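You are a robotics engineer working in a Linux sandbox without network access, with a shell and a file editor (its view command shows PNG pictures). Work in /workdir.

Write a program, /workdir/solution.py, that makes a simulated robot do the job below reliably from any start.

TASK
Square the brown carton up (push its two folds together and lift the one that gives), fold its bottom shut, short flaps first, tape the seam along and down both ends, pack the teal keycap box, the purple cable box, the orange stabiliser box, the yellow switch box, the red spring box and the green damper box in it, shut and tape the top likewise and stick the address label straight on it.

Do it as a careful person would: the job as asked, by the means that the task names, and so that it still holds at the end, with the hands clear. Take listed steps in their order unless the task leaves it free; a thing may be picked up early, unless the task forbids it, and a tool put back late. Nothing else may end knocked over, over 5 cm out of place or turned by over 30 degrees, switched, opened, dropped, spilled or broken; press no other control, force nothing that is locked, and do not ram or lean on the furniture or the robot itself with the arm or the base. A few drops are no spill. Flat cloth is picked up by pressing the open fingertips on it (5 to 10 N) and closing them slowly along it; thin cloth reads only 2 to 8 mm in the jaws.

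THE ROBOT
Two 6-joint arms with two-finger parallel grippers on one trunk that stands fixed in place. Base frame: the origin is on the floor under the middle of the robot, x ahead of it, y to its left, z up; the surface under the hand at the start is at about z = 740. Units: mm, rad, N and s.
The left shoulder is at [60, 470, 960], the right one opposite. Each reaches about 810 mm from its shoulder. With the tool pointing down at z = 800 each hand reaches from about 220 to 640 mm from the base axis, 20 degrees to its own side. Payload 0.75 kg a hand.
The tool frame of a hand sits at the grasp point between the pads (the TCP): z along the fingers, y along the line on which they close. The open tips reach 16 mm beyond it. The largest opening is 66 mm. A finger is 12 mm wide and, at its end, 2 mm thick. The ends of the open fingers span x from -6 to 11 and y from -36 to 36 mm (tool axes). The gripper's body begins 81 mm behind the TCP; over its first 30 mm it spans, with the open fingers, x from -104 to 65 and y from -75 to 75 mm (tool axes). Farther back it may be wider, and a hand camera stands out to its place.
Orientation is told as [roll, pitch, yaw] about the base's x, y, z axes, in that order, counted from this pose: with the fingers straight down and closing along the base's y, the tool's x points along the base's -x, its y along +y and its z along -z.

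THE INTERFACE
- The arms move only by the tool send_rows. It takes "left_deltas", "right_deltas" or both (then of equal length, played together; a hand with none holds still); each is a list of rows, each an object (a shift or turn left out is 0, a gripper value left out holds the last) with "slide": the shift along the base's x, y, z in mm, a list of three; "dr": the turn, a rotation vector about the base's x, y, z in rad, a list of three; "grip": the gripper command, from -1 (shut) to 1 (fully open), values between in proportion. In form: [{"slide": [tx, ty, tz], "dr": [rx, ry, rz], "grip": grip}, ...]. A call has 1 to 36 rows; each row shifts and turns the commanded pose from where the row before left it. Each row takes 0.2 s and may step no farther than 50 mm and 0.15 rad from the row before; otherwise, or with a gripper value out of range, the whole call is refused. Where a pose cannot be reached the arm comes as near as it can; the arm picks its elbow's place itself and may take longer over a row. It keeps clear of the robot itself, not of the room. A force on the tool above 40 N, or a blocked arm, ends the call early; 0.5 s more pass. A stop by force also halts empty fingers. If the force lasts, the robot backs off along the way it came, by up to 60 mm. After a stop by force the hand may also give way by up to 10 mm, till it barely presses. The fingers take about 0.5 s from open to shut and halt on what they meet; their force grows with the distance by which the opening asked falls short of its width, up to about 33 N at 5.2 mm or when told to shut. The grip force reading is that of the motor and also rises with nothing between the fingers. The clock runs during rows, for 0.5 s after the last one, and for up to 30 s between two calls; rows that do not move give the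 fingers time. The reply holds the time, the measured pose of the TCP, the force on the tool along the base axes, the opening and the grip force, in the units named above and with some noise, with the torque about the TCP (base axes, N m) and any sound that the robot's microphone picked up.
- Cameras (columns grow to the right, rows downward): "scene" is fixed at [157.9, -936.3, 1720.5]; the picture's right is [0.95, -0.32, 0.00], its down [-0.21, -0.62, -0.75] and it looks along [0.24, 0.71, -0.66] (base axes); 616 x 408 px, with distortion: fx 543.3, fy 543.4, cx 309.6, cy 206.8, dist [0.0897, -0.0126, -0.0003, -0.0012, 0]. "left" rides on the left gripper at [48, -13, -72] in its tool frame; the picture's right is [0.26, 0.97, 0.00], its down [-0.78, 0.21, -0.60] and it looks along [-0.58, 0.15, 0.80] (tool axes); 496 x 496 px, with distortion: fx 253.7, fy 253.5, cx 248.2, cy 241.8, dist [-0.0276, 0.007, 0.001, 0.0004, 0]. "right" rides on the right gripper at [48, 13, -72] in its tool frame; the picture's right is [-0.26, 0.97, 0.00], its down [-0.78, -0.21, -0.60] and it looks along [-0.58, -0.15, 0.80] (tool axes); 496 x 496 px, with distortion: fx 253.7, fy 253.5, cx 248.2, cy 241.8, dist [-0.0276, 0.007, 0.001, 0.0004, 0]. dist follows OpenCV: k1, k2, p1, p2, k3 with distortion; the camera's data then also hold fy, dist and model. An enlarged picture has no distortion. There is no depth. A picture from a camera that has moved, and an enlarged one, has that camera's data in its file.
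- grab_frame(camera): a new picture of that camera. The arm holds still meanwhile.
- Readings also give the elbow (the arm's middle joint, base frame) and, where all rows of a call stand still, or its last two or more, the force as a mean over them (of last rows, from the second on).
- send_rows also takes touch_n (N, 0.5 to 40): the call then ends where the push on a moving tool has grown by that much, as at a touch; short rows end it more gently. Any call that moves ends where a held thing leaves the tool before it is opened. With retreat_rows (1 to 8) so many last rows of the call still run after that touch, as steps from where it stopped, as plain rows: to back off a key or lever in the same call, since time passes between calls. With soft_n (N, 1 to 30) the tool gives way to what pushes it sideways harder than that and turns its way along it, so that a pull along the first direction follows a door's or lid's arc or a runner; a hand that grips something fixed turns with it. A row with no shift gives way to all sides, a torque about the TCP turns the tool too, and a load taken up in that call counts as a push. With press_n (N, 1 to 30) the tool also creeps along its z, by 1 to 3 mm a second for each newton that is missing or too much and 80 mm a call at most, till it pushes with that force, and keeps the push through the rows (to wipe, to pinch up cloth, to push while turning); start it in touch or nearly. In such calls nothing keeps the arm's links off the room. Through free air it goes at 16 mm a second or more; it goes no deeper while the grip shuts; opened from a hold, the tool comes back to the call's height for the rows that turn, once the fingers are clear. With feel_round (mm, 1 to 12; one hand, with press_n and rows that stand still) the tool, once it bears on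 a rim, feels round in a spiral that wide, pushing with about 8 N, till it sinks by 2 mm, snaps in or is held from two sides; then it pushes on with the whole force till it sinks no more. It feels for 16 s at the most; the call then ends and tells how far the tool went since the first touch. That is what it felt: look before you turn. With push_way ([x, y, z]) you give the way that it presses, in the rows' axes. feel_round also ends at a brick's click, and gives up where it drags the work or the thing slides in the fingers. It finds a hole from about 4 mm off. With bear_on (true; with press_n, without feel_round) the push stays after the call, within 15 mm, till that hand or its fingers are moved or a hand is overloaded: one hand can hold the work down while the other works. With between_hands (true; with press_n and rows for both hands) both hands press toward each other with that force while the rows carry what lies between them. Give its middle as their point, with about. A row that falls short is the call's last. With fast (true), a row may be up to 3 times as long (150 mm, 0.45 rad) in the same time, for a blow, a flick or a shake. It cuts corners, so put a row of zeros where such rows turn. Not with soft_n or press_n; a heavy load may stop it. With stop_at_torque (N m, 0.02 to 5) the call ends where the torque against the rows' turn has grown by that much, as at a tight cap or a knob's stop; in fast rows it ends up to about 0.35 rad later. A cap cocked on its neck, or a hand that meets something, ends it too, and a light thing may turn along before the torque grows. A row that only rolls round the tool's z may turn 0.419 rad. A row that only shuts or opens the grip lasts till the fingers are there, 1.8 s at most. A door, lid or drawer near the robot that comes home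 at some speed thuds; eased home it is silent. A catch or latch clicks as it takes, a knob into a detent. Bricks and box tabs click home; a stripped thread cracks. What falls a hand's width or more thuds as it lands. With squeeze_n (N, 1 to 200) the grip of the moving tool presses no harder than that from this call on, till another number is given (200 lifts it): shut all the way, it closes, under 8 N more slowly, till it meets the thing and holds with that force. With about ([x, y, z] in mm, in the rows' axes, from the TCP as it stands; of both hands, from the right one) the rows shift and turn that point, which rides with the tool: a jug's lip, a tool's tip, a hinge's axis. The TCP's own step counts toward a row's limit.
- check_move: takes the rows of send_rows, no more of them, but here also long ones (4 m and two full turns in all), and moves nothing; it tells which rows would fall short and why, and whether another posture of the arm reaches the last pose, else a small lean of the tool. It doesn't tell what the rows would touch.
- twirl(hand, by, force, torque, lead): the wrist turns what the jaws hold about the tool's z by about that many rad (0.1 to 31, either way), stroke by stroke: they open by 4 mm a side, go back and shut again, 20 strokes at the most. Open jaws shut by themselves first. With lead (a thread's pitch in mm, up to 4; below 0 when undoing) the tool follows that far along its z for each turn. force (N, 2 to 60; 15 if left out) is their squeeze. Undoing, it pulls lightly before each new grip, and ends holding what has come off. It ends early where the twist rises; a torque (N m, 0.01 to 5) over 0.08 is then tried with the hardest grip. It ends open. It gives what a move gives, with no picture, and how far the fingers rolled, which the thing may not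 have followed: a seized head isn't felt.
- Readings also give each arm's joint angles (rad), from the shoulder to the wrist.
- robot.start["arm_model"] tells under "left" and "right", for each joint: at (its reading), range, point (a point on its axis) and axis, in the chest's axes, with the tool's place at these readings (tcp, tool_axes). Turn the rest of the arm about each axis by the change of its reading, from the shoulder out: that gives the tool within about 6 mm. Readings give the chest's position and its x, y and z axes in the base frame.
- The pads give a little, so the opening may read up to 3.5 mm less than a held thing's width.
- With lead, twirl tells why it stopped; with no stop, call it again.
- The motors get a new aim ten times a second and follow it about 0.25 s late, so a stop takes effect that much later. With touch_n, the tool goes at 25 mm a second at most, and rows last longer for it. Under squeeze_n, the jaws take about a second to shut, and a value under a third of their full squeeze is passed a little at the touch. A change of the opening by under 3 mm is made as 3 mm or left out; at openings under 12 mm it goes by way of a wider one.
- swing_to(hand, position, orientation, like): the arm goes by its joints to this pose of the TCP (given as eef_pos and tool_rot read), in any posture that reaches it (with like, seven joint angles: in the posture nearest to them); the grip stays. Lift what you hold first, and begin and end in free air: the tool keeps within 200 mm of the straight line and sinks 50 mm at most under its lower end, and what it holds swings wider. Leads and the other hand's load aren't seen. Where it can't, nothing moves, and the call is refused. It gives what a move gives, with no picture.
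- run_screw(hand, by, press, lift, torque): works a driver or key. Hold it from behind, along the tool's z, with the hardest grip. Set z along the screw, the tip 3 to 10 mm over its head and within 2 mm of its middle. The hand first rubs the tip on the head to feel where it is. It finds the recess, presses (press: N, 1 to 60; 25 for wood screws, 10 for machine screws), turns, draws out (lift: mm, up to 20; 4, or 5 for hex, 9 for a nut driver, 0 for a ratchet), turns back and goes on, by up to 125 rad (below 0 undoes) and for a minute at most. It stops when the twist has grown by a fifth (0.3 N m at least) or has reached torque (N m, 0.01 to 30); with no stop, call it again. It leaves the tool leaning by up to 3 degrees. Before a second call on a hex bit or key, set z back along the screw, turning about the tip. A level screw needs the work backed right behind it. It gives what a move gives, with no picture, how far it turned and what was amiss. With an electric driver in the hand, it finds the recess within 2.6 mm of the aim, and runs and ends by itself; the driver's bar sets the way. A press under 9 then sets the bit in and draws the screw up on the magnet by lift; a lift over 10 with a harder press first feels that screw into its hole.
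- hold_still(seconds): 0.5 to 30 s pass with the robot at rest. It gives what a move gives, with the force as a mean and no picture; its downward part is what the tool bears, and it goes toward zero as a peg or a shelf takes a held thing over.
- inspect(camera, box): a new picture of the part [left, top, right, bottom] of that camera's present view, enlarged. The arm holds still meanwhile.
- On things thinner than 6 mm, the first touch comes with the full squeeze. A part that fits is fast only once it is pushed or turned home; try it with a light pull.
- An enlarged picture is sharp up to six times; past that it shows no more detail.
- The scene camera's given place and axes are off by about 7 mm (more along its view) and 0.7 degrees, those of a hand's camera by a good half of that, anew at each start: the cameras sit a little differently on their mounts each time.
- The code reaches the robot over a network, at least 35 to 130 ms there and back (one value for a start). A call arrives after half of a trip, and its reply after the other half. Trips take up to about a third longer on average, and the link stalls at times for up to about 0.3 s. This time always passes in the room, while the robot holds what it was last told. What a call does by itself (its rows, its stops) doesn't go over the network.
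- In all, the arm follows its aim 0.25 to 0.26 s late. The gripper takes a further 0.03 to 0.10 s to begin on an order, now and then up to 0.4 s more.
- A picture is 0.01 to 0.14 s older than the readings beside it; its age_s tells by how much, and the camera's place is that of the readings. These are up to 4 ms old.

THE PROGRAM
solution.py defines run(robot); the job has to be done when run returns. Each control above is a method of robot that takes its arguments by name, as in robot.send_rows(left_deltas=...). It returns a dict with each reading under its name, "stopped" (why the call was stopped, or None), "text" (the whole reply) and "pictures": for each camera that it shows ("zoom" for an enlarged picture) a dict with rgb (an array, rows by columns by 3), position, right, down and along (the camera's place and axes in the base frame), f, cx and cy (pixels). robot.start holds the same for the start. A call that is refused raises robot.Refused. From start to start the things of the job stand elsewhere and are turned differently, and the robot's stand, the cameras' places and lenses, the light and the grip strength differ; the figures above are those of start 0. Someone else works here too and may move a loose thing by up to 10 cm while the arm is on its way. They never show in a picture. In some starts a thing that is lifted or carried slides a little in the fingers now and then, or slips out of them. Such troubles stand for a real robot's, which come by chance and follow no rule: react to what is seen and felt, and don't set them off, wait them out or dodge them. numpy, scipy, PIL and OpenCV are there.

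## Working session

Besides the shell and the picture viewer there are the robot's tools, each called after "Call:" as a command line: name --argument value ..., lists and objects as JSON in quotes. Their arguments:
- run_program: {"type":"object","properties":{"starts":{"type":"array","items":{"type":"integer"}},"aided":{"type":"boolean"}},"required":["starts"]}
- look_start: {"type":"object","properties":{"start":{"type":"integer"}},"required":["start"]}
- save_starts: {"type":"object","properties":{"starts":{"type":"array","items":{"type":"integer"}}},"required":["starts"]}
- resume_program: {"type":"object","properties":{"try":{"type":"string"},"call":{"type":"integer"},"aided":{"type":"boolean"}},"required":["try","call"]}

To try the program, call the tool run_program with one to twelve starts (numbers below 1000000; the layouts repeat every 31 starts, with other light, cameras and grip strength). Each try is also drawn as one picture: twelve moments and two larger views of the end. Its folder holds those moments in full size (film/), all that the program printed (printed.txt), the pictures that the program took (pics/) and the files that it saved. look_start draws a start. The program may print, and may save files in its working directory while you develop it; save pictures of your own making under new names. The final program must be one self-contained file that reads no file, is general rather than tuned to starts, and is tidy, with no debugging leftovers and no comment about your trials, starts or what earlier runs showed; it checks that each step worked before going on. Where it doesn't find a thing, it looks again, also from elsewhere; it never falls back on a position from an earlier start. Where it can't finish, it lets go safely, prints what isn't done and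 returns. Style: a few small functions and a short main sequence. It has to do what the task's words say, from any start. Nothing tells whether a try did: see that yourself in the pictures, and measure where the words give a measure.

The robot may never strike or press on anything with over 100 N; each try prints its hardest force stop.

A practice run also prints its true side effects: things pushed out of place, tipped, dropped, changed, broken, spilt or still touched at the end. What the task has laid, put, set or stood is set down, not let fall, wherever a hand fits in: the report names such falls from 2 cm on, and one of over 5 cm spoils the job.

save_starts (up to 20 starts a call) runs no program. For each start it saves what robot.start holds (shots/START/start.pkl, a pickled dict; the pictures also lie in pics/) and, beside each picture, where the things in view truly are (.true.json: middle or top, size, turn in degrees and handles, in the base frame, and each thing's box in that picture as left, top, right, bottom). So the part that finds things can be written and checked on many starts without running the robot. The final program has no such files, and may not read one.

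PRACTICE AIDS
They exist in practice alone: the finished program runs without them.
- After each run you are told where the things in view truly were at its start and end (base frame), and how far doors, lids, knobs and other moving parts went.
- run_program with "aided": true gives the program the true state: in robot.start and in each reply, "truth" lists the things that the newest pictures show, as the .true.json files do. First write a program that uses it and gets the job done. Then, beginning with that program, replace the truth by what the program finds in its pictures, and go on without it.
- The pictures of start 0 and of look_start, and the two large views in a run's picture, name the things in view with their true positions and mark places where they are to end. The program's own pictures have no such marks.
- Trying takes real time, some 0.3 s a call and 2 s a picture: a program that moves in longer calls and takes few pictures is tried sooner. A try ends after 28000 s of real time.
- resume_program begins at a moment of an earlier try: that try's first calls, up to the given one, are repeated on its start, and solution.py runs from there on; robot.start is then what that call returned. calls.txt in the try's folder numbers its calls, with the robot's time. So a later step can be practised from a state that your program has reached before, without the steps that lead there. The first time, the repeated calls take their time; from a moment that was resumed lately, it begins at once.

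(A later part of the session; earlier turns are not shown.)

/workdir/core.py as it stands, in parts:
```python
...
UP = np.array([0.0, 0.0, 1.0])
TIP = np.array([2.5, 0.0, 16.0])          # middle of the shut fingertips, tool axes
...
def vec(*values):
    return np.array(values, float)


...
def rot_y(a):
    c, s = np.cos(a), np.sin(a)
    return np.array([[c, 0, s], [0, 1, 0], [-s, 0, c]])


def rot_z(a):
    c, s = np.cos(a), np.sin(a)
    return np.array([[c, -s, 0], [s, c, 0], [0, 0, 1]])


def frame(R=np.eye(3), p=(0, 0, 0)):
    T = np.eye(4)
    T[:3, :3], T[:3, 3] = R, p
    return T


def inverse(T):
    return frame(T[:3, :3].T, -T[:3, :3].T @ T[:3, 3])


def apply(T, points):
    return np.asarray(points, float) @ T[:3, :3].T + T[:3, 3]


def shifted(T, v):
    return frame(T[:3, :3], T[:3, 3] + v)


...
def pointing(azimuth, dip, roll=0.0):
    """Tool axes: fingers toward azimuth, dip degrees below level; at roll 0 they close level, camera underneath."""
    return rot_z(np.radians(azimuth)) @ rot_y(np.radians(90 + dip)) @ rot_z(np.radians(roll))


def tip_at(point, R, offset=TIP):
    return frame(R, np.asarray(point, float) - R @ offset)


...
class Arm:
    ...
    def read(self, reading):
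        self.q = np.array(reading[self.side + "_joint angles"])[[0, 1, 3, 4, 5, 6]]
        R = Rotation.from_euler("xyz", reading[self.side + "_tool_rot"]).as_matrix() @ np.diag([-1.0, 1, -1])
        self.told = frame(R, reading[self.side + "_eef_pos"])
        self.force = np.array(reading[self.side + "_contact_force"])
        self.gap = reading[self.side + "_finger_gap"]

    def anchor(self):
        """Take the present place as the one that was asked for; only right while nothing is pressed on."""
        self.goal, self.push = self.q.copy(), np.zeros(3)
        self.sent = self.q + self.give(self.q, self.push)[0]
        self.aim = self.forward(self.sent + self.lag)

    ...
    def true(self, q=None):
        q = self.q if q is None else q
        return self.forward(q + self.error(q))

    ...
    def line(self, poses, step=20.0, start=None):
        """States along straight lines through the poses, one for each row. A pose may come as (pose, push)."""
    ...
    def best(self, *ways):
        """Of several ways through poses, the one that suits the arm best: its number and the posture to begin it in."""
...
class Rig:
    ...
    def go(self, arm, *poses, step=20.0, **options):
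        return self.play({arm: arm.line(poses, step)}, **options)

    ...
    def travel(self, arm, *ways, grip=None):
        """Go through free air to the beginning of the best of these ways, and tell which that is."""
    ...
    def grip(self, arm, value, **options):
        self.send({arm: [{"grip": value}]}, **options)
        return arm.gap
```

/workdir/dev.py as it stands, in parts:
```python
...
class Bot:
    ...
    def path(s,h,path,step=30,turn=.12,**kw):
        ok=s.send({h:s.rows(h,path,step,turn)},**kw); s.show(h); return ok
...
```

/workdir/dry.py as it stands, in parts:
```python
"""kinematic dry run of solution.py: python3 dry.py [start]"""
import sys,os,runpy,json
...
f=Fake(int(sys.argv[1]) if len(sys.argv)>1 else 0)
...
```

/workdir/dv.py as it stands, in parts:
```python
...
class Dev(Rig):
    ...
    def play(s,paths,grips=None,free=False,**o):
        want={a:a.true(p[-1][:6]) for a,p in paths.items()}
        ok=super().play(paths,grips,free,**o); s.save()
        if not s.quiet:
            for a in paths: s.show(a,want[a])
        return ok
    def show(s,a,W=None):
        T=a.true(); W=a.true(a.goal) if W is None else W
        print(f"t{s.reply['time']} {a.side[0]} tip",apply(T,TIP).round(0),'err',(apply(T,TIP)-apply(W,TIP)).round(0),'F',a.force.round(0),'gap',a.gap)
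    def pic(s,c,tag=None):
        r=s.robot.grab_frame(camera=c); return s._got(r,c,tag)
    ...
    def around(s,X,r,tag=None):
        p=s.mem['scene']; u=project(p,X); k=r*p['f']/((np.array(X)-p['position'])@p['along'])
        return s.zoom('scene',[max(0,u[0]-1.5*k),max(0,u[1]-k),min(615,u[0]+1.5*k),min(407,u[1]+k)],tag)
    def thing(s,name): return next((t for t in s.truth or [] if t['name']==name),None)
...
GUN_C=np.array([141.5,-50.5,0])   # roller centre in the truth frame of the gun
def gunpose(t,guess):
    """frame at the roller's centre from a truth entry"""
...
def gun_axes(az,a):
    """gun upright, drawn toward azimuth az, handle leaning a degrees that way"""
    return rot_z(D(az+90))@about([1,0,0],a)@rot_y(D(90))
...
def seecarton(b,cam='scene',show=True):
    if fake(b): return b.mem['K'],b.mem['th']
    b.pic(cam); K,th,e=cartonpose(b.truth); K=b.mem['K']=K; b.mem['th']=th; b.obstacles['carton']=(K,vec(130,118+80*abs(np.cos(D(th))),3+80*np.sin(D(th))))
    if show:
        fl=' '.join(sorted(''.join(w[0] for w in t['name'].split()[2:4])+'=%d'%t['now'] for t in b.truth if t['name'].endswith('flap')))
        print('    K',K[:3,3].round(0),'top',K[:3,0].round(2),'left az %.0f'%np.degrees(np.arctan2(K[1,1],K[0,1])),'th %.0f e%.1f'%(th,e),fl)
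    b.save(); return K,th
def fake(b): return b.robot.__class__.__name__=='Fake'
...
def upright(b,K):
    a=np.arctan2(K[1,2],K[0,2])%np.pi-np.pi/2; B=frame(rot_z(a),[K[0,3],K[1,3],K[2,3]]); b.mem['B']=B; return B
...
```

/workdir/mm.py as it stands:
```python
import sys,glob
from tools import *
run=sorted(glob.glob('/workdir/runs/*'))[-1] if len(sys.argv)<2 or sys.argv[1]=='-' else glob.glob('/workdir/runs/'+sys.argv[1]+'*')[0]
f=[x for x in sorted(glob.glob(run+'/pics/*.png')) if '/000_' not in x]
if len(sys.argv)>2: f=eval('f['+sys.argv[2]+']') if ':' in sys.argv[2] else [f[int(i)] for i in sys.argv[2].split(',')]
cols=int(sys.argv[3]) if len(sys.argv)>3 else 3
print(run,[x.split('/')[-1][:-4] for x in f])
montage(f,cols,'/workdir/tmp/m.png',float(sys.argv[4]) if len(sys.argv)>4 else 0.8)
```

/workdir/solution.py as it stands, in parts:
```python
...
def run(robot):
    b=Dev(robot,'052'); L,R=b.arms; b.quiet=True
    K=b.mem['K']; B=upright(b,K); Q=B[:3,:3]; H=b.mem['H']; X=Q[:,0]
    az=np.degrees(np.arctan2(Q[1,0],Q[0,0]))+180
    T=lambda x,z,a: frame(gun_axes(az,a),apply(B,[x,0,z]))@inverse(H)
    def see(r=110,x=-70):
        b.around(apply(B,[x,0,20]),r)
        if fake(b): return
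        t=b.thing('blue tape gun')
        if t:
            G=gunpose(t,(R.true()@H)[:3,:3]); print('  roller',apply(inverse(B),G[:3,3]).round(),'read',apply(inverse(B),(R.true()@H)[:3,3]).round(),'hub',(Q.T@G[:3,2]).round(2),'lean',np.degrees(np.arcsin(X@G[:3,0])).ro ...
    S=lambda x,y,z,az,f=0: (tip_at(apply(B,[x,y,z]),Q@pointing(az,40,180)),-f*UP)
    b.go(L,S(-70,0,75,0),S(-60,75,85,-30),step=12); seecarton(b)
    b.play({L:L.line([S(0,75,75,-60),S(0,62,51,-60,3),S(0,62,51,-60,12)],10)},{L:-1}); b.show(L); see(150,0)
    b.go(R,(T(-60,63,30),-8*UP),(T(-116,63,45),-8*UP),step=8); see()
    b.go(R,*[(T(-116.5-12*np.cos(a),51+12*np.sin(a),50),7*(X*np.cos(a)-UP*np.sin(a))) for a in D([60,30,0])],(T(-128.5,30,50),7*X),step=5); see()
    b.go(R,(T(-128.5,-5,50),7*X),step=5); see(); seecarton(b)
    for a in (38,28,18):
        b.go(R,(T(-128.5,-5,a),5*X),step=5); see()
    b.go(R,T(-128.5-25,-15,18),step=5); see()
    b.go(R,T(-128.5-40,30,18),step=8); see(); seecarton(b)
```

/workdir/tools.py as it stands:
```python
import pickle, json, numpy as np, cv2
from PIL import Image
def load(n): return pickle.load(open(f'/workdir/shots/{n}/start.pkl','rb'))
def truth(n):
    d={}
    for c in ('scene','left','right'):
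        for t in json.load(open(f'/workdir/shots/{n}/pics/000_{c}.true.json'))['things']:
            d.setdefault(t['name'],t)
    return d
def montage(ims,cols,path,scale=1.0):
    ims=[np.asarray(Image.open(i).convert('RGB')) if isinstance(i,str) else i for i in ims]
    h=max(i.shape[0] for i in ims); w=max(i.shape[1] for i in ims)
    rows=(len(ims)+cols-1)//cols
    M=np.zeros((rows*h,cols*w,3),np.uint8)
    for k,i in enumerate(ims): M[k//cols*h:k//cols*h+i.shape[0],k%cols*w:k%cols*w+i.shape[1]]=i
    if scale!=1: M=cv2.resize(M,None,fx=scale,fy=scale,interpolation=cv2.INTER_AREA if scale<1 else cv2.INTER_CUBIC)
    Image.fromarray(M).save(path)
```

```bash
cd /workdir; python3 - <<'E'
s=open('solution.py').read()
s=s.replace("""    S=lambda x,y,z,az,f=0: (tip_at(apply(B,[x,y,z]),Q@pointing(az,40,180)),-f*UP)
    b.go(L,S(-70,0,75,0),S(-60,75,85,-30),step=12); seecarton(b)
    b.play({L:L.line([S(0,75,75,-60),S(0,62,51,-60,3),S(0,62,51,-60,12)],10)},{L:-1}); b.show(L); see(150,0)
""","""    S=lambda x,y,z,az,d,r,f=0: (tip_at(apply(B,[x,y,z]),Q@pointing(az,d,r)),-f*UP)
    print(np.degrees(L.q))
    b.go(L,S(-70,0,75,0,45,180),S(-70,80,85,0,45,180),step=12); seecarton(b)
    b.travel(L,[S(-10,100,100,-75,40,0)[0],S(-10,62,51,-75,40,0)[0]],grip=-1); print(np.degrees(L.q))
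    b.play({L:L.line([S(-10,65,70,-75,40,0),S(-10,62,51,-75,40,0,3),S(-10,62,51,-75,40,0,12)],10)},{L:-1}); b.show(L); see(150,0)
""")
open('solution.py','w').write(s)
E
python3 dry.py 2>&1 | tail -30
```

```text
resumed at 328.5 1000000000.0
[  63.83   25.61   90.18  -46.18   33.8  -113.67]
[ 28.91  43.    52.58  50.06  75.42 -85.01]
t340.2 l tip [479.  14. 920.] err [0. 0. 0.] F [ 0. -0.  0.] gap 0
dry ok 365.0
```

Call:
resume_program --try "052_start0" --call 188 --aided true

```text
start 0: the program ran to its end; ended at 368 s after 23 calls; force stops 1, the hardest at 40 N; side effects: post gun is still touched; picture: runs/053_start0/film.png
truly, at the start (base frame, mm): brown carton middle [476.0, 90.0, 742.0], turned -90.0 degrees; teal keycap box middle [350.0, 297.0, 758.0], turned -171.0 degrees; brown carton inside top [434.0, 90.0, 823.0], turned -90.0 degrees; purple cable box middle [675.0, 276.0, 758.0], turned -111.0 degrees; orange stabiliser box middle [565.0, 276.0, 758.0], turned -35.0 degrees; yellow switch box middle [327.0, 436.0, 758.0], turned 48.0 degrees; red spring box middle [566.0, 486.0, 758.0], turned 163.0 degrees; green damper box middle [657.0, 169.0, 758.0], turned -115.0 degrees; address label middle [561.0, -400.0, 815.0], turned -90.0 degrees; brown carton back bottom flap middle [387.0, -70.0, 751.0], turned to 0.0 degrees (shut 90.0, open 0.0); brown carton front bottom flap middle [387.0, 90.0, 742.0], turned to 0.0 degrees (shut 90.0, open 0.0); brown carton left bottom flap middle [391.0, 125.0, 748.0], turned to 0.0 degrees (shut 90.0, open 0.0); brown carton right bottom flap middle [391.0, -105.0, 745.0], turned to -0.0 degrees (shut 90.0, open 0.0); brown carton back wall middle [476.0, -70.0, 751.0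], turned to 178.0 degrees (shut 90.0, open 0.0); brown carton left wall middle [476.0, 125.0, 748.0], turned to 2.0 degrees (shut 90.0, open 0.0); brown carton right wall middle [476.0, -105.0, 745.0], turned to 2.0 degrees (shut 90.0, open 0.0)
truly, at the end (base frame, mm): brown carton middle [221.0, 153.0, 862.0], turned -80.0 degrees; teal keycap box middle [339.0, 327.0, 758.0], turned -168.0 degrees; purple cable box middle [675.0, 276.0, 758.0], turned -111.0 degrees; orange stabiliser box middle [565.0, 276.0, 758.0], turned -35.0 degrees; red spring box middle [566.0, 486.0, 758.0], turned 163.0 degrees; green damper box middle [657.0, 169.0, 758.0], turned -115.0 degrees; address label middle [561.0, -400.0, 815.0], turned -90.0 degrees; blue tape gun middle [337.0, 19.0, 987.0], turned -54.0 degrees; brown carton right bottom flap middle [312.0, 95.0, 904.0], turned to 100.1 degrees (shut 90.0, open 0.0); brown carton front bottom flap middle [249.0, 159.0, 937.0], turned to 51.6 degrees (shut 90.0, open 0.0); brown carton right wall middle [322.0, 56.0, 867.0], turned to 92.0 degrees (shut 90.0, open 0.0); brown carton back bottom flap middle [347.0, 183.0, 942.0], turned to 50.3 degrees (shut 90.0, open 0.0); brown carton back wall middle [381.0, 188.0, 870.0], turned to 88.0 degrees (shut 90.0, open 0.0); brown carton right top flap middle [326.0, 55.0, 782.0], turned to -0.7 degrees (shut 90.0, open 0.0); brown carton back top flap middle [386.0, 188.0, 781.0], turned to -1.1 degrees (shut 90.0, open 0.0); brown carton left bottom flap middle [287.0, 246.0, 910.0], turned to 88.7 degrees (shut 90.0, open 0.0)
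truly, parts that move: brown carton back bottom flap turns from 90 (shut) to 0 (open) degrees: 0 at the start, 0 to 90.3 on the way, 50.3 at the end; brown carton front bottom flap turns from 90 (shut) to 0 (open) degrees: 0 at the start, 0 to 88.8 on the way, 51.6 at the end; brown carton left bottom flap turns from 90 (shut) to 0 (open) degrees: 0 at the start, 0 to 90 on the way, 88.7 at the end; brown carton right bottom flap turns from 90 (shut) to 0 (open) degrees: -0 at the start, -0 to 100.7 on the way, 100.1 at the end; brown carton back wall turns from 90 (shut) to 0 (open) degrees: 178 at the start, 87.7 to 178 on the way, 88 at the end; brown carton left wall turns from 90 (shut) to 0 (open) degrees: 2 at the start, 2 to 92.3 on the way, 92 at the end; brown carton right wall turns from 90 (shut) to 0 (open) degrees: 2 at the start, 2 to 92.3 on the way, 92 at the end; brown carton front top flap turns from 90 (shut) to 0 (open) degrees: 0.3 at the start, -0 to 0.9 on the way, 0.9 at the end
resumed at 328.5 328.3
[  63.83   25.61   90.18  -46.18   33.8  -113.67]
    K [390.  -4. 869.] top [-0.  0. -1.] left az 151 th 89 e0.6 bb=53 fb=54 lb=87 lt=0 rb=100 rt=0
[ 30.02  43.6   44.98  45.49  78.72 -77.52]
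t340.9 l tip [481.  14. 922.] err [ 2. -0.  2.] F [ 3. -1. 11.] gap 0.0
  roller [ 54. -18.  -2.] read [ 51. -21.  -1.] hub [-0.05 -1.    0.09] lean 16.0 F [ 3.  7. -3.]
  roller [-98. -26.  -2.] read [-92. -21.  -3.] hub [-0.11 -0.99  0.09] lean 43.0 F [  6. -12.  -6.]
  roller [-82. -20. -14.] read [-75. -15. -12.] hub [-0.12 -0.99  0.07] lean 50.0 F [-1.  0.  2.]
  roller [-79. -17. -42.] read [-71. -11. -40.] hub [-0.12 -0.99  0.05] lean 51.0 F [ 1. -1.  5.]
    K [295. 176. 866.] top [ 0.09 -0.   -1.  ] left az 100 th 92 e0.6 bb=50 fb=69 ft=0 lb=88 rb=100 rt=-5
  roller [-89. -22. -53.] read [-81. -17. -52.] hub [-0.09 -0.99  0.09] lean 38.0 F [-5. 13. -4.]
  roller [-85. -23. -54.] read [-79. -17. -54.] hub [-0.07 -0.99  0.1 ] lean 29.0 F [-2.  8. -6.]
  roller [-83. -22. -55.] read [-78. -16. -55.] hub [-0.06 -0.99  0.11] lean 19.0 F [-1. 13. -3.]
  roller [-126.  -22.  -71.] read [-120.  -15.  -71.] hub [-0.02 -0.99  0.12] lean 18.0 F [  2. -10.  -6.]
  roller [-140.  -22.  -31.] read [-136.  -17.  -31.] hub [-0.05 -0.99  0.12] lean 18.0 F [ 1. -8. -8.]
    K [301. 171. 866.] top [ 0.05 -0.   -1.  ] left az 100 th 92 e0.6 bb=50 bt=-1 fb=51 lb=88 rb=100 rt=0
```

```bash
cd /workdir; python3 mm.py - -12: 3 0.8; tail -30 runs/053_start0/calls.txt | tr '\n' ';'
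```

```text
/workdir/runs/053_start0 ['240_scene', '243_zoom', '245_zoom', '248_zoom', '250_zoom', '251_scene', '253_zoom', '255_zoom', '257_zoom', '259_zoom', '261_zoom', '262_scene']
182 320.3 s inspect;183 325.1 s send_rows;184 325.2 s inspect;185 328.0 s send_rows;186 328.1 s inspect;187 328.2 s grab_frame;188 328.3 s grab_frame;189 331.1 s send_rows;190 331.2 s grab_frame;191 337.9 s send_rows;192 340.9 s send_rows;193 341.0 s inspect;194 348.2 s send_rows;195 348.3 s inspect;196 352.1 s send_rows;197 352.2 s inspect;198 354.9 s send_rows;199 354.9 s inspect;200 355.0 s grab_frame;201 357.9 s send_rows;202 358.0 s inspect;203 360.4 s send_rows;204 360.5 s inspect;205 362.9 s send_rows;206 363.0 s inspect;207 365.2 s send_rows;208 365.3 s inspect;209 367.5 s send_rows;210 367.6 s inspect;211 367.7 s grab_frame;
```

View /workdir/tmp/m.png

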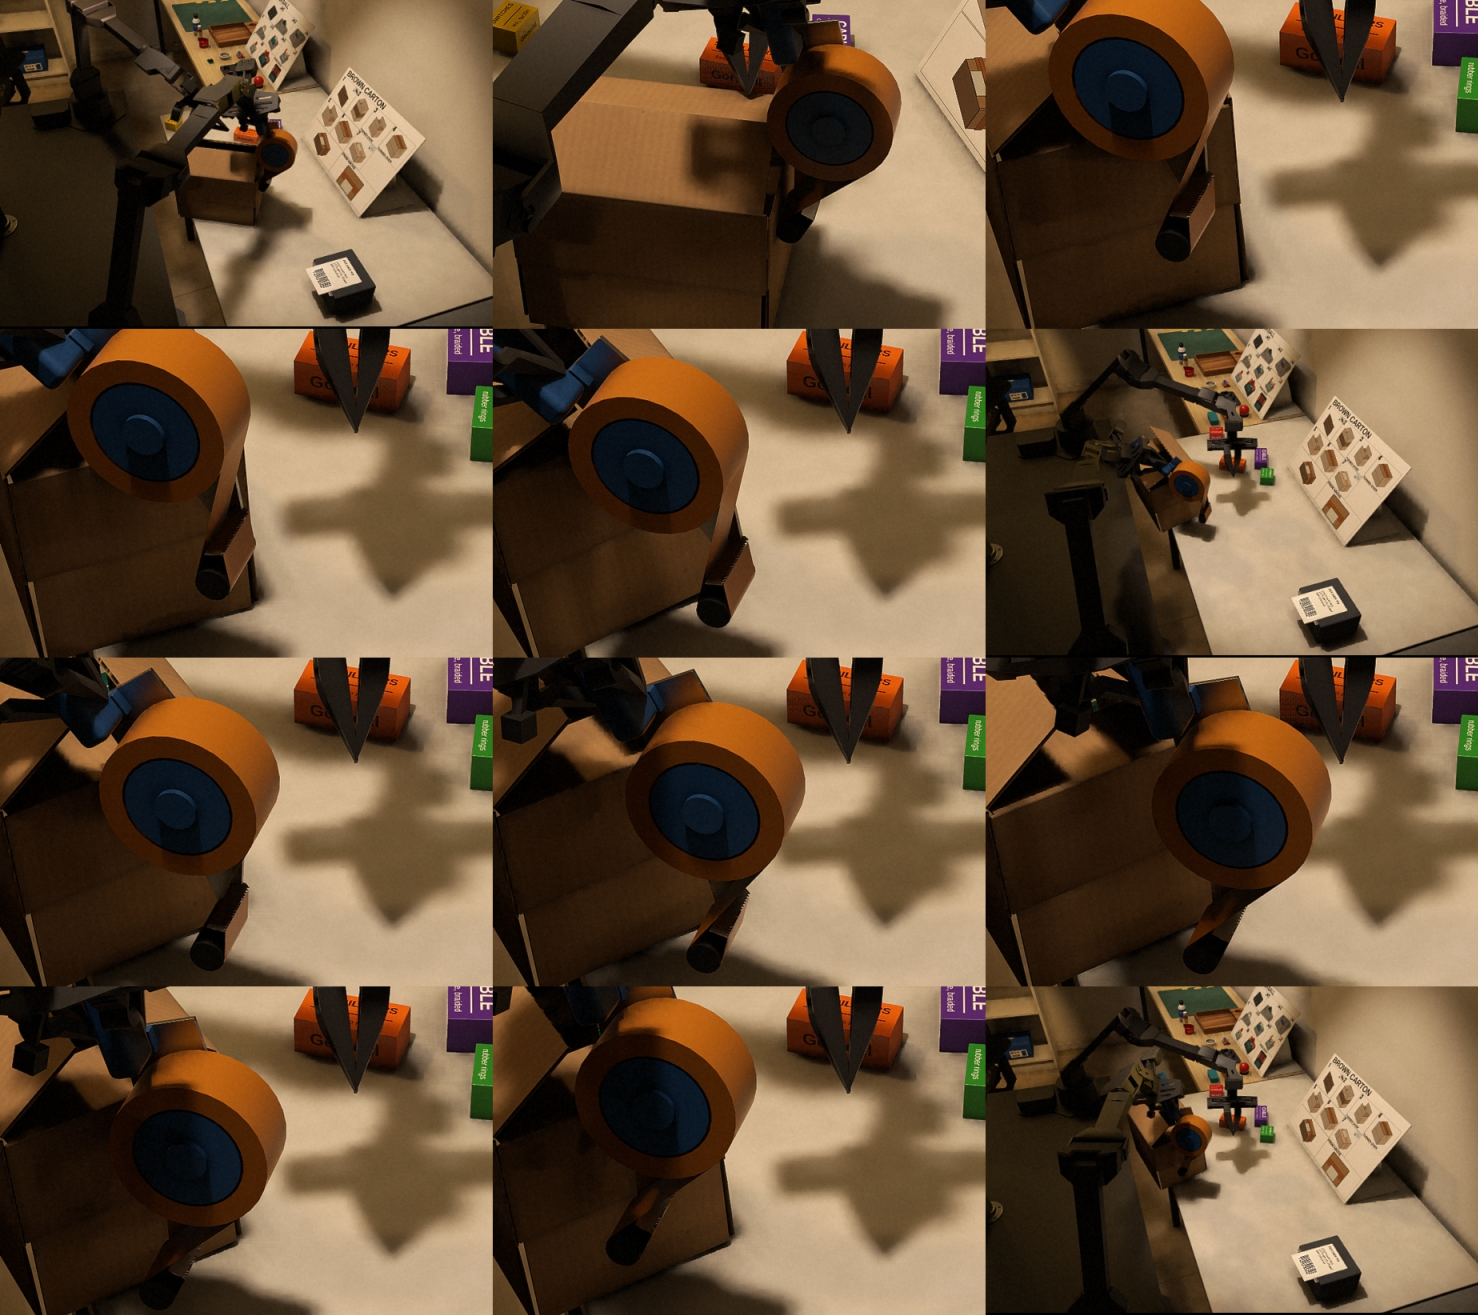

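```bash
cd /workdir; cat > solution.py <<'E'
import sys; sys.path.insert(0,'/workdir')
from dv import *
def run(robot):
    b=Dev(robot,'051'); L,R=b.arms; b.quiet=True
    K,th=seecarton(b); B=upright(b,K); Q=B[:3,:3]; H=b.mem['H']; X=Q[:,0]
    az=np.degrees(np.arctan2(Q[1,0],Q[0,0]))+180
    T=lambda x,z,a: frame(gun_axes(az,a),apply(B,[x,0,z]))@inverse(H)
    def see(r=110,x=70):
        b.around(apply(B,[x,0,30]),r)
        if fake(b): return
        t=b.thing('blue tape gun')
        if t:
            G=gunpose(t,(R.true()@H)[:3,:3]); print('  roller',apply(inverse(B),G[:3,3]).round(),'read',apply(inverse(B),(R.true()@H)[:3,3]).round(),'hub',(Q.T@G[:3,2]).round(2),'lean',np.degrees(np.arcsin(X@G[:3,0])).round(),'F',(Q.T@R.force).round())
            return G
    b.go(R,shifted(R.true(R.goal),[0,-20,120]),free=True)
    R.load=apply(H,[[0,0,0],[-105,113,0],[-105,5,0]])
    b.travel(R,[T(160,95,30),T(160,40,15),T(155,0,5),T(130,0,5),T(115,65,15),T(0,65,15),T(-115,65,45),T(-130,0,50)])
    b.go(R,T(160,40,15),T(155,5,5),free=True)
    G=see()
    if G is not None: H=b.mem['H']=inverse(R.true())@G; R.point=H[:3,3]; print(H[:3,3])
    b.go(R,T(140,5,5),T(130,5,5),(T(128.5,5,5),-5*X),step=5)
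    b.go(R,(T(128.5,48,10),-5*X),T(127,72,15),step=6); see()
    b.go(R,T(105,72,15),(T(100,63,15),-6*UP),step=6); see()
    b.go(R,(T(-5,63,15),-6*UP),step=8); see(130,50); seecarton(b)
    S=lambda x,y,z,az,d,r,f=0: (tip_at(apply(B,[x,y,z]),Q@pointing(az,d,r)),-f*UP)
    b.go(L,S(-70,0,80,0,45,180),step=6); seecarton(b); see(130,0)
    b.go(L,S(-70,80,85,0,45,180),step=12); seecarton(b)
E
python3 dry.py 2>&1 | tail -30
```

```text
resumed at 303.2 1000000000.0
dry ok 328.5
last unreachable [ 564.  -98. 1113.] [array([ 37.,  27.,  52.,  -3.,  56., -24.]), array([ 37.,  27.,  52., 177., -56., 156.])] [ 40.  25.  55. 170. -54. 159.]
```

Call:
resume_program --try "051_start0" --call 171 --aided true

```text
start 0: the program ran to its end; ended at 331 s after 18 calls; force stops 0; side effects: post gun is still touched; picture: runs/054_start0/film.png
truly, at the start (base frame, mm): brown carton middle [476.0, 90.0, 742.0], turned -90.0 degrees; teal keycap box middle [350.0, 297.0, 758.0], turned -171.0 degrees; brown carton inside top [434.0, 90.0, 823.0], turned -90.0 degrees; purple cable box middle [675.0, 276.0, 758.0], turned -111.0 degrees; orange stabiliser box middle [565.0, 276.0, 758.0], turned -35.0 degrees; yellow switch box middle [327.0, 436.0, 758.0], turned 48.0 degrees; red spring box middle [566.0, 486.0, 758.0], turned 163.0 degrees; green damper box middle [657.0, 169.0, 758.0], turned -115.0 degrees; address label middle [561.0, -400.0, 815.0], turned -90.0 degrees; brown carton back bottom flap middle [387.0, -70.0, 751.0], turned to 0.0 degrees (shut 90.0, open 0.0); brown carton front bottom flap middle [387.0, 90.0, 742.0], turned to 0.0 degrees (shut 90.0, open 0.0); brown carton left bottom flap middle [391.0, 125.0, 748.0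], turned to 0.0 degrees (shut 90.0, open 0.0); brown carton right bottom flap middle [391.0, -105.0, 745.0], turned to -0.0 degrees (shut 90.0, open 0.0); brown carton back wall middle [476.0, -70.0, 751.0], turned to 178.0 degrees (shut 90.0, open 0.0); brown carton left wall middle [476.0, 125.0, 748.0], turned to 2.0 degrees (shut 90.0, open 0.0); brown carton right wall middle [476.0, -105.0, 745.0], turned to 2.0 degrees (shut 90.0, open 0.0)
truly, at the end (base frame, mm): brown carton middle [416.0, -115.0, 869.0], turned -29.0 degrees; teal keycap box middle [350.0, 297.0, 758.0], turned -171.0 degrees; brown carton inside top [456.0, -43.0, 911.0], turned -29.0 degrees; purple cable box middle [675.0, 276.0, 758.0], turned -111.0 degrees; orange stabiliser box middle [565.0, 276.0, 758.0], turned -35.0 degrees; yellow switch box middle [327.0, 436.0, 758.0], turned 48.0 degrees; red spring box middle [566.0, 486.0, 758.0], turned 163.0 degrees; green damper box middle [657.0, 169.0, 758.0], turned -115.0 degrees; address label middle [561.0, -400.0, 815.0], turned -90.0 degrees; blue tape gun middle [464.0, -49.0, 1082.0], turned -28.0 degrees; brown carton left bottom flap middle [391.0, -8.0, 913.0], turned to 89.7 degrees (shut 90.0, open 0.0); brown carton back bottom flap middle [479.0, -9.0, 918.0], turned to 88.9 degrees (shut 90.0, open 0.0); brown carton back wall middle [499.0, 26.0, 869.0], turned to 91.5 degrees (shut 90.0, open 0.0); brown carton left wall middle [356.0, 13.0, 869.0], turned to 88.5 degrees (shut 90.0, open 0.0); brown carton front bottom flap middle [436.0, -79.0, 918.0], turned to 88.9 degrees (shut 90.0, open 0.0); brown carton right bottom flap middle [525.0, -81.0, 906.0], turned to 100.6 degrees (shut 90.0, open 0.0)
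truly, parts that move: brown carton back bottom flap turns from 90 (shut) to 0 (open) degrees: 0 at the start, 0 to 90.3 on the way, 88.9 at the end; brown carton front bottom flap turns from 90 (shut) to 0 (open) degrees: 0 at the start, 0 to 89.8 on the way, 88.9 at the end; brown carton left bottom flap turns from 90 (shut) to 0 (open) degrees: 0 at the start, 0 to 90 on the way, 89.7 at the end; brown carton right bottom flap turns from 90 (shut) to 0 (open) degrees: -0 at the start, -0 to 100.7 on the way, 100.6 at the end; brown carton back wall turns from 90 (shut) to 0 (open) degrees: 178 at the start, 91.5 to 178 on the way, 91.5 at the end; brown carton left wall turns from 90 (shut) to 0 (open) degrees: 2 at the start, 2 to 88.5 on the way, 88.5 at the end; brown carton right wall turns from 90 (shut) to 0 (open) degrees: 2 at the start, 2 to 2 on the way, 2 at the end; brown carton front top flap turns from 90 (shut) to 0 (open) degrees: -0.1 at the start, -0.1 to -0.1 on the way, -0.1 at the end
resumed at 303.2 303.4
    K [457. -45. 869.] top [ 0. -0. -1.] left az 151 th 88 e0.6 bb=90 fb=88 lb=90 rb=100
  roller [141.  15.   2.] read [155.   1.   6.] hub [-0.14 -0.99 -0.05] lean 4.0 F [-6. -8. -7.]
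[117.86  40.33 150.86]
  roller [130.   4.  76.] read [127.   1.  75.] hub [-0.02 -1.   -0.02] lean 16.0 F [ 8. 16.  3.]
  roller [104.  -0.  62.] read [101.  -2.  61.] hub [-0.01 -1.    0.  ] lean 16.0 F [-1. -1. -7.]
  roller [-0.  1. 62.] read [-1. -2. 60.] hub [-0.01 -1.   -0.  ] lean 16.0 F [ 3. 16.  4.]
    K [457. -44. 869.] top [-0.  0. -1.] left az 151 th 88 e0.6 bb=90 fb=89 lb=90 lt=0 rb=100
   >> heard: rip
    K [457. -44. 869.] top [-0.  0. -1.] left az 151 th 89 e0.6 bb=89 fb=89 lb=89 lt=0 rb=100
  roller [-1.  1. 63.] read [-3. -2. 62.] hub [ 0.02 -1.   -0.  ] lean 16.0 F [ 3. 10.  3.]
    K [457. -44. 869.] top [-0.  0. -1.] left az 151 th 89 e0.6 bb=88 fb=88 lb=89 lt=0 rb=100
```

```bash
cd /workdir; python3 mm.py - 2,3,4,6,7,8 3 0.8; tail -22 runs/054_start0/calls.txt | tr '\n' ';'
```

```text
/workdir/runs/054_start0 ['224_zoom', '228_zoom', '230_zoom', '233_scene', '235_scene', '236_zoom']
168 299.8 s inspect;169 303.2 s send_rows;170 303.3 s grab_frame;171 303.4 s inspect;172 303.5 s grab_frame;173 306.0 s send_rows;174 310.8 s send_rows;175 313.3 s send_rows;176 313.4 s inspect;177 316.2 s send_rows;178 319.8 s send_rows;179 319.9 s inspect;180 322.1 s send_rows;181 322.1 s inspect;182 326.0 s send_rows;183 326.1 s inspect;184 326.1 s grab_frame;185 328.2 s send_rows;186 328.3 s grab_frame;187 328.4 s inspect;188 330.9 s send_rows;189 331.0 s grab_frame;
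```

View /workdir/tmp/m.png

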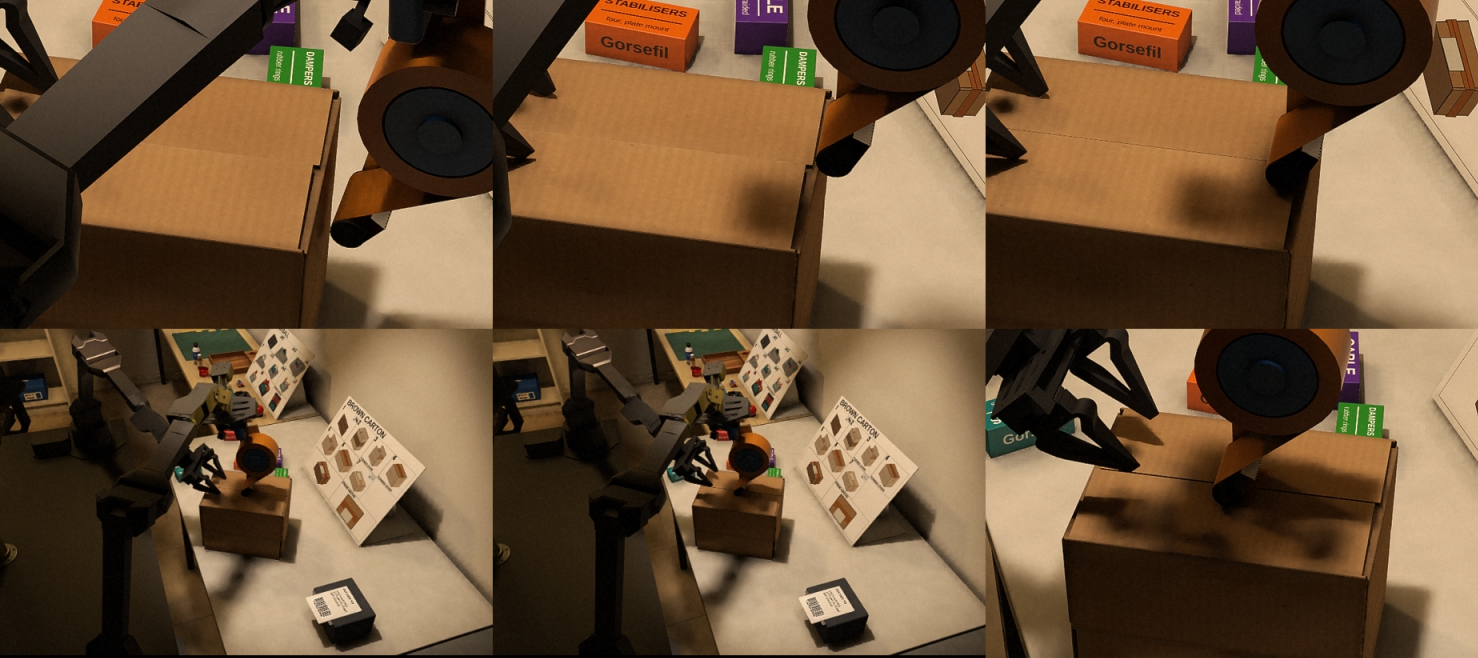

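```bash
cd /workdir; cat > solution.py <<'E'
import sys; sys.path.insert(0,'/workdir')
from dv import *
def run(robot):
    b=Dev(robot,'054'); L,R=b.arms; b.quiet=True
    K,th=seecarton(b); B=upright(b,K); Q=B[:3,:3]; H=b.mem['H']; X=Q[:,0]
    az=np.degrees(np.arctan2(Q[1,0],Q[0,0]))+180
    T=lambda x,z,a: frame(gun_axes(az,a),apply(B,[x,0,z]))@inverse(H)
    def see(r=110,x=-70):
        b.around(apply(B,[x,0,20]),r)
        if fake(b): return
        t=b.thing('blue tape gun')
        if t:
            G=gunpose(t,(R.true()@H)[:3,:3]); print('  roller',apply(inverse(B),G[:3,3]).round(),'read',apply(inverse(B),(R.true()@H)[:3,3]).round(),'hub',(Q.T@G[:3,2]).round(2),'lean',np.degrees(np.arcsin(X@G[:3,0])).round(),'F',(Q.T@R.force).round())
    S=lambda x,y,z,az,d,r,f=0: (tip_at(apply(B,[x,y,z]),Q@pointing(az,d,r)),-f*UP)
    b.go(R,(T(-5,63,15),-11*UP),step=5)
    b.travel(L,[S(-10,100,100,-75,40,0)[0],S(-10,62,51,-75,40,0)[0]],grip=-1); print(np.degrees(L.q))
    b.play({L:L.line([S(-10,65,70,-75,40,0),S(-10,62,51,-75,40,0,3),S(-10,62,51,-75,40,0,14)],10)},{L:-1}); b.show(L); see(150,0)
    b.go(R,(T(-60,63,30),-11*UP),(T(-112,63,45),-11*UP),step=8); see()
    b.go(R,T(-135,62,50),T(-135,45,50),(T(-128.5,42,50),9*X),step=5); see()
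    b.go(R,(T(-128.5,-5,50),9*X),step=5); see(); seecarton(b)
    for a in (38,28,18):
        b.go(R,(T(-128.5,-5,a),7*X),step=5); see()
    b.go(R,T(-128.5-25,-15,18),step=5); see()
    b.go(R,T(-128.5-40,30,18),step=8); see(); seecarton(b)
E
python3 dry.py 2>&1 | tail -30
```

```text
resumed at 330.9 1000000000.0
[ 28.87  42.81  52.93  50.09  75.19 -85.02]
t342.6 l tip [479.  15. 920.] err [0. 0. 0.] F [ 0. -0.  0.] gap 0
dry ok 367.0
```

Call:
resume_program --try "054_start0" --call 189 --aided true

```text
start 0: the program ran to its end; ended at 370 s after 23 calls; force stops 0; side effects: post carton back bottom is still touched; post gun is still touched; picture: runs/055_start0/film.png
truly, at the start (base frame, mm): brown carton middle [476.0, 90.0, 742.0], turned -90.0 degrees; teal keycap box middle [350.0, 297.0, 758.0], turned -171.0 degrees; brown carton inside top [434.0, 90.0, 823.0], turned -90.0 degrees; purple cable box middle [675.0, 276.0, 758.0], turned -111.0 degrees; orange stabiliser box middle [565.0, 276.0, 758.0], turned -35.0 degrees; yellow switch box middle [327.0, 436.0, 758.0], turned 48.0 degrees; red spring box middle [566.0, 486.0, 758.0], turned 163.0 degrees; green damper box middle [657.0, 169.0, 758.0], turned -115.0 degrees; address label middle [561.0, -400.0, 815.0], turned -90.0 degrees; brown carton back bottom flap middle [387.0, -70.0, 751.0], turned to 0.0 degrees (shut 90.0, open 0.0); brown carton front bottom flap middle [387.0, 90.0, 742.0], turned to 0.0 degrees (shut 90.0, open 0.0); brown carton left bottom flap middle [391.0, 125.0, 748.0], turned to 0.0 degrees (shut 90.0, open 0.0); brown carton right bottom flap middle [391.0, -105.0, 745.0], turned to -0.0 degrees (shut 90.0, open 0.0); brown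 carton back wall middle [476.0, -70.0, 751.0], turned to 178.0 degrees (shut 90.0, open 0.0); brown carton left wall middle [476.0, 125.0, 748.0], turned to 2.0 degrees (shut 90.0, open 0.0); brown carton right wall middle [476.0, -105.0, 745.0], turned to 2.0 degrees (shut 90.0, open 0.0)
truly, at the end (base frame, mm): brown carton middle [418.0, -117.0, 869.0], turned -29.0 degrees; teal keycap box middle [350.0, 297.0, 758.0], turned -171.0 degrees; brown carton inside top [457.0, -45.0, 911.0], turned -29.0 degrees; purple cable box middle [675.0, 276.0, 758.0], turned -111.0 degrees; orange stabiliser box middle [565.0, 276.0, 758.0], turned -35.0 degrees; yellow switch box middle [327.0, 436.0, 758.0], turned 48.0 degrees; red spring box middle [566.0, 486.0, 758.0], turned 163.0 degrees; green damper box middle [657.0, 169.0, 758.0], turned -115.0 degrees; address label middle [561.0, -400.0, 815.0], turned -90.0 degrees; brown carton back bottom flap middle [480.0, -11.0, 917.0], turned to 90.0 degrees (shut 90.0, open 0.0); brown carton back wall middle [500.0, 24.0, 869.0], turned to 91.5 degrees (shut 90.0, open 0.0); blue tape gun middle [313.0, 43.0, 1049.0], turned -29.0 degrees; brown carton left bottom flap middle [392.0, -10.0, 913.0], turned to 89.9 degrees (shut 90.0, open 0.0); brown carton front bottom flap middle [437.0, -81.0, 917.0], turned to 90.1 degrees (shut 90.0, open 0.0); brown carton right bottom flap middle [526.0, -83.0, 906.0], turned to 100.6 degrees (shut 90.0, open 0.0); brown carton left wall middle [356.0, 10.0, 869.0], turned to 88.5 degrees (shut 90.0, open 0.0)
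truly, parts that move: brown carton back bottom flap turns from 90 (shut) to 0 (open) degrees: 0 at the start, 0 to 90.3 on the way, 90 at the end; brown carton front bottom flap turns from 90 (shut) to 0 (open) degrees: 0 at the start, 0 to 90.3 on the way, 90.1 at the end; brown carton left bottom flap turns from 90 (shut) to 0 (open) degrees: 0 at the start, 0 to 90 on the way, 89.9 at the end; brown carton right bottom flap turns from 90 (shut) to 0 (open) degrees: -0 at the start, -0 to 100.7 on the way, 100.6 at the end; brown carton back wall turns from 90 (shut) to 0 (open) degrees: 178 at the start, 91.5 to 178 on the way, 91.5 at the end; brown carton left wall turns from 90 (shut) to 0 (open) degrees: 2 at the start, 2 to 88.5 on the way, 88.5 at the end; brown carton right wall turns from 90 (shut) to 0 (open) degrees: 2 at the start, 2 to 88.5 on the way, 88.5 at the end; brown carton front top flap turns from 90 (shut) to 0 (open) degrees: 0.3 at the start, -0.2 to 0.3 on the way, -0.2 at the end
resumed at 330.9 330.9
    K [458. -44. 869.] top [-0.  0. -1.] left az 151 th 88 e0.6 bb=88 fb=89 lb=89 lt=0 rb=100
[ 28.48  42.28  54.32  50.82  75.   -85.6 ]
   >> heard: rip
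t343.2 l tip [479.  13. 917.] err [-0. -2. -3.] F [-6.  4.  9.] gap 0.0
  roller [-1.  0. 62.] read [-3. -4. 60.] hub [ 0.14 -0.99  0.03] lean 16.0 F [ 0. -5.  2.]
   >> heard: rip, rip, rip
  roller [-130.    5.   49.] read [-122.   -5.   49.] hub [ 0.08 -1.    0.03] lean 42.0 F [ 3. -8. -6.]
  roller [-129.   16.   48.] read [-115.    1.   52.] hub [ 0.01 -1.   -0.05] lean 48.0 F [-12.  12.  -1.]
  roller [-128.   19.   -7.] read [-112.    1.   -0.] hub [ 0.02 -1.   -0.05] lean 47.0 F [-5.  0. -2.]
    K [458. -45. 869.] top [-0. -0. -1.] left az 151 th 89 e0.7 bb=90 fb=90 lb=89 rb=100
   >> heard: snap
  roller [-133.   17.   -4.] read [-115.    2.    1.] hub [ 0.01 -1.   -0.05] lean 35.0 F [-9. 12. -2.]
  roller [-135.   15.    3.] read [-118.    3.    5.] hub [-0.01 -1.   -0.05] lean 25.0 F [-9. 12. -1.]
  roller [-140.   15.   10.] read [-122.    6.   11.] hub [-0.05 -1.   -0.05] lean 14.0 F [-8.  7.  0.]
  roller [-163.   10.  -13.] read [-150.    2.  -13.] hub [-0.02 -1.   -0.02] lean 16.0 F [-0.  1.  0.]
  roller [-178.    5.   30.] read [-167.   -1.   30.] hub [ 0.01 -1.    0.  ] lean 16.0 F [  3. -13. -10.]
    K [459. -47. 869.] top [-0. -0. -1.] left az 151 th 88 e0.6 bb=90 fb=90 lb=89 rb=100
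```

```bash
cd /workdir; python3 mm.py - 1,2,3,4,6,7,8,9,10 3 0.8; tail -28 runs/055_start0/calls.txt | tr '\n' ';'
```

```text
/workdir/runs/055_start0 ['240_scene', '244_zoom', '247_zoom', '249_zoom', '252_scene', '254_zoom', '256_zoom', '258_zoom', '260_zoom']
185 328.1 s send_rows;186 328.2 s grab_frame;187 328.4 s inspect;188 330.8 s send_rows;189 330.9 s grab_frame;190 331.0 s grab_frame;191 332.4 s send_rows;192 340.4 s send_rows;193 343.2 s send_rows;194 343.3 s inspect;195 349.7 s send_rows;196 349.8 s inspect;197 353.6 s send_rows;198 353.7 s inspect;199 356.7 s send_rows;200 356.8 s inspect;201 356.9 s grab_frame;202 359.8 s send_rows;203 359.9 s inspect;204 362.3 s send_rows;205 362.4 s inspect;206 364.8 s send_rows;207 364.9 s inspect;208 367.1 s send_rows;209 367.2 s inspect;210 369.4 s send_rows;211 369.5 s inspect;212 369.6 s grab_frame;
```

View /workdir/tmp/m.png

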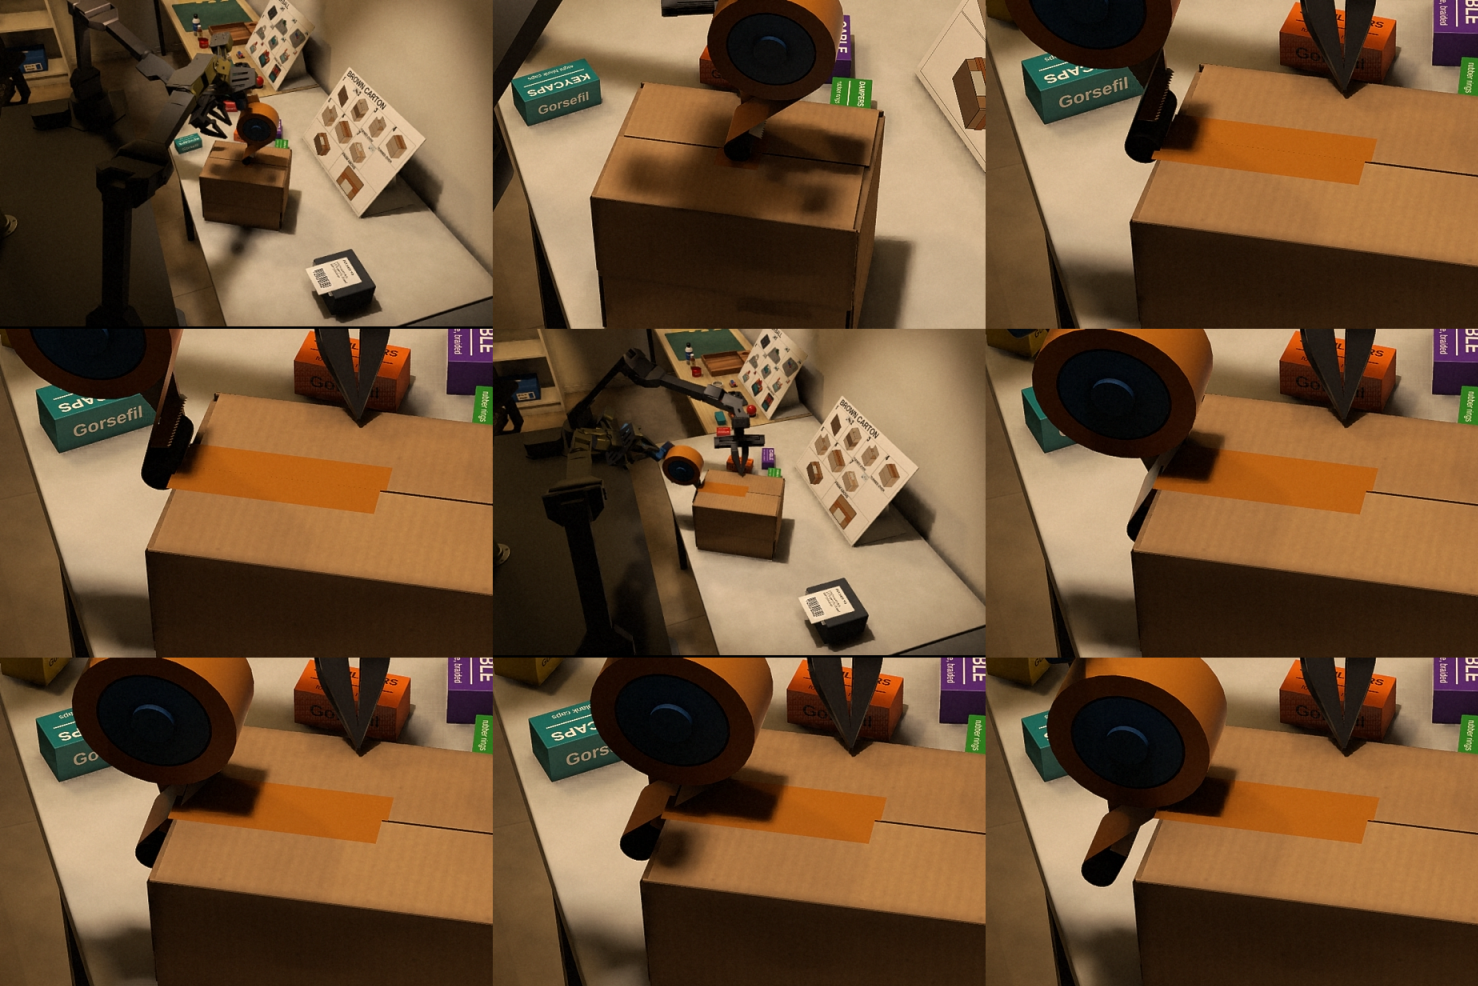

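```bash
cd /workdir; cp solution.py tmp/tape2.py; cat > solution.py <<'E'
import sys; sys.path.insert(0,'/workdir')
from dv import *
def run(robot):
    b=Dev(robot,'055'); L,R=b.arms; b.quiet=True
    K,th=seecarton(b); B=upright(b,K); Q=B[:3,:3]; H=b.mem['H']; b.obstacles['carton']=(B,vec(118,83,55))
    b.go(L,shifted(L.true(L.goal),[20,50,50]),free=True)
    b.go(R,shifted(R.true(R.goal),[0,-20,70]),free=True)
    Tg=b.mem['G']@frame(p=GUN_C)@inverse(H); back=frame(p=[0,0,-70])
    b.travel(R,[shifted(Tg,100*UP),Tg]); b.go(R,shifted(Tg,25*UP),free=True); b.around([480,-280,800],130); print(b.thing('blue tape gun'))
    b.go(R,(Tg,-4*UP),step=6); b.show(R); R.weight=0; R.load=np.zeros((0,3)); R.point=TIP; b.grip(R,1); R.anchor(); b.go(R,Tg@back,shifted(Tg@back,80*UP)); b.around([480,-280,800],130); print(b.thing('blue tape gun'))
    b.travel(R,[B@tip_at([-210,-10,80],pointing(0,20,180))],grip=1); b.pic('right')
    def C(A,B,t,off=0,f=0,way=1):
        s=-A.sign; T=B@frame(rot_y(way*t*np.pi))@tip_at([0,s*(83+off),0],pointing(-90*s,-25*np.cos(t*np.pi),0)@rot_z(np.pi)) 
        return (T,-s*f*B[:3,1]) if f else T
    def C(A,B,t,off=0,f=0,way=1):
        s=-A.sign; T=B@frame(rot_y(way*t*np.pi))@tip_at([0,s*(83+off),0],pointing(-90*s,22*np.cos(t*np.pi),180)) 
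        return (T,-s*f*B[:3,1]) if f else T
    top=frame(Q,[425,-25,965]); end=frame(Q,[425,-25,791])
    ts=np.linspace(0,1,13)
    for way in (1,-1):
        try:
            for A in (L,R): print(way,np.degrees(A.best([C(A,B,0,40),C(A,B,0)]+[C(A,top,t,way=way) for t in ts]+[C(A,end,1,way=way),C(A,end,1,40,way=way)])[1]))
            break
        except Failed as e: print(e)
    for A in (L,R): b.travel(A,[shifted(C(A,B,0,50),40*UP),C(A,B,0,40),C(A,B,0)]+[C(A,top,t,way=way) for t in ts]+[C(A,end,1,way=way),C(A,end,1,40,way=way)],grip=.7)
    both=lambda f,step=12,**o: b.play({A:A.line(f(A),step) for A in (L,R)},**o)
    F=13
    both(lambda A:[C(A,B,0,30),C(A,B,0,0,1),C(A,B,0,0,F)],10); b.show(L); b.show(R); seecarton(b)
    both(lambda A:[C(A,top,0,0,F)],12); b.show(L); b.show(R); seecarton(b)
    for part in (ts[1:5],ts[5:9],ts[9:]):
        both(lambda A:[C(A,top,t,0,F,way) for t in part],20); b.show(L); b.show(R); seecarton(b); print(np.degrees(L.q).round(),np.degrees(R.q).round())
    both(lambda A:[C(A,end,1,0,F,way)],12); b.show(L); b.show(R); seecarton(b)
    both(lambda A:[C(A,end,1,0,1,way),C(A,end,1,30,0,way),shifted(C(A,end,1,50,0,way),60*UP)],12,free=True); seecarton(b)
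E
python3 dry.py 2>&1 | tail -30
```

```text
resumed at 369.4 1000000000.0
None
t382.1 r tip [ 462. -292.  757.] err [0. 0. 0.] F [-1.  1. -0.] gap 66
None
Traceback (most recent call last):
  File "/workdir/dry.py", line 38, in <module>
    os.chdir('/workdir/tmp'); runpy.run_path('/workdir/solution.py')['run'](f); print('dry ok',f.t)
                              ~~~~~~~~~~~~~~~~~~~~~~~~~~~~~~~~~~~~~~~~~~~~~^^^
  File "/workdir/solution.py", line 11, in run
    b.travel(R,[B@tip_at([-210,-10,80],pointing(0,20,180))],grip=1); b.pic('right')
    ~~~~~~~~^^^^^^^^^^^^^^^^^^^^^^^^^^^^^^^^^^^^^^^^^^^^^^^^^^^^^^^
  File "/workdir/core.py", line 308, in travel
    number, q = arm.best(*ways)
                ~~~~~~~~^^^^^^^
  File "/workdir/core.py", line 219, in best
    raise Failed(f"the {self.side} arm cannot reach {np.round(ways[0][-1][:3, 3])}")
core.Failed: the right arm cannot reach [256.  53. 952.]
last unreachable [256.  53. 952.] [] None
```

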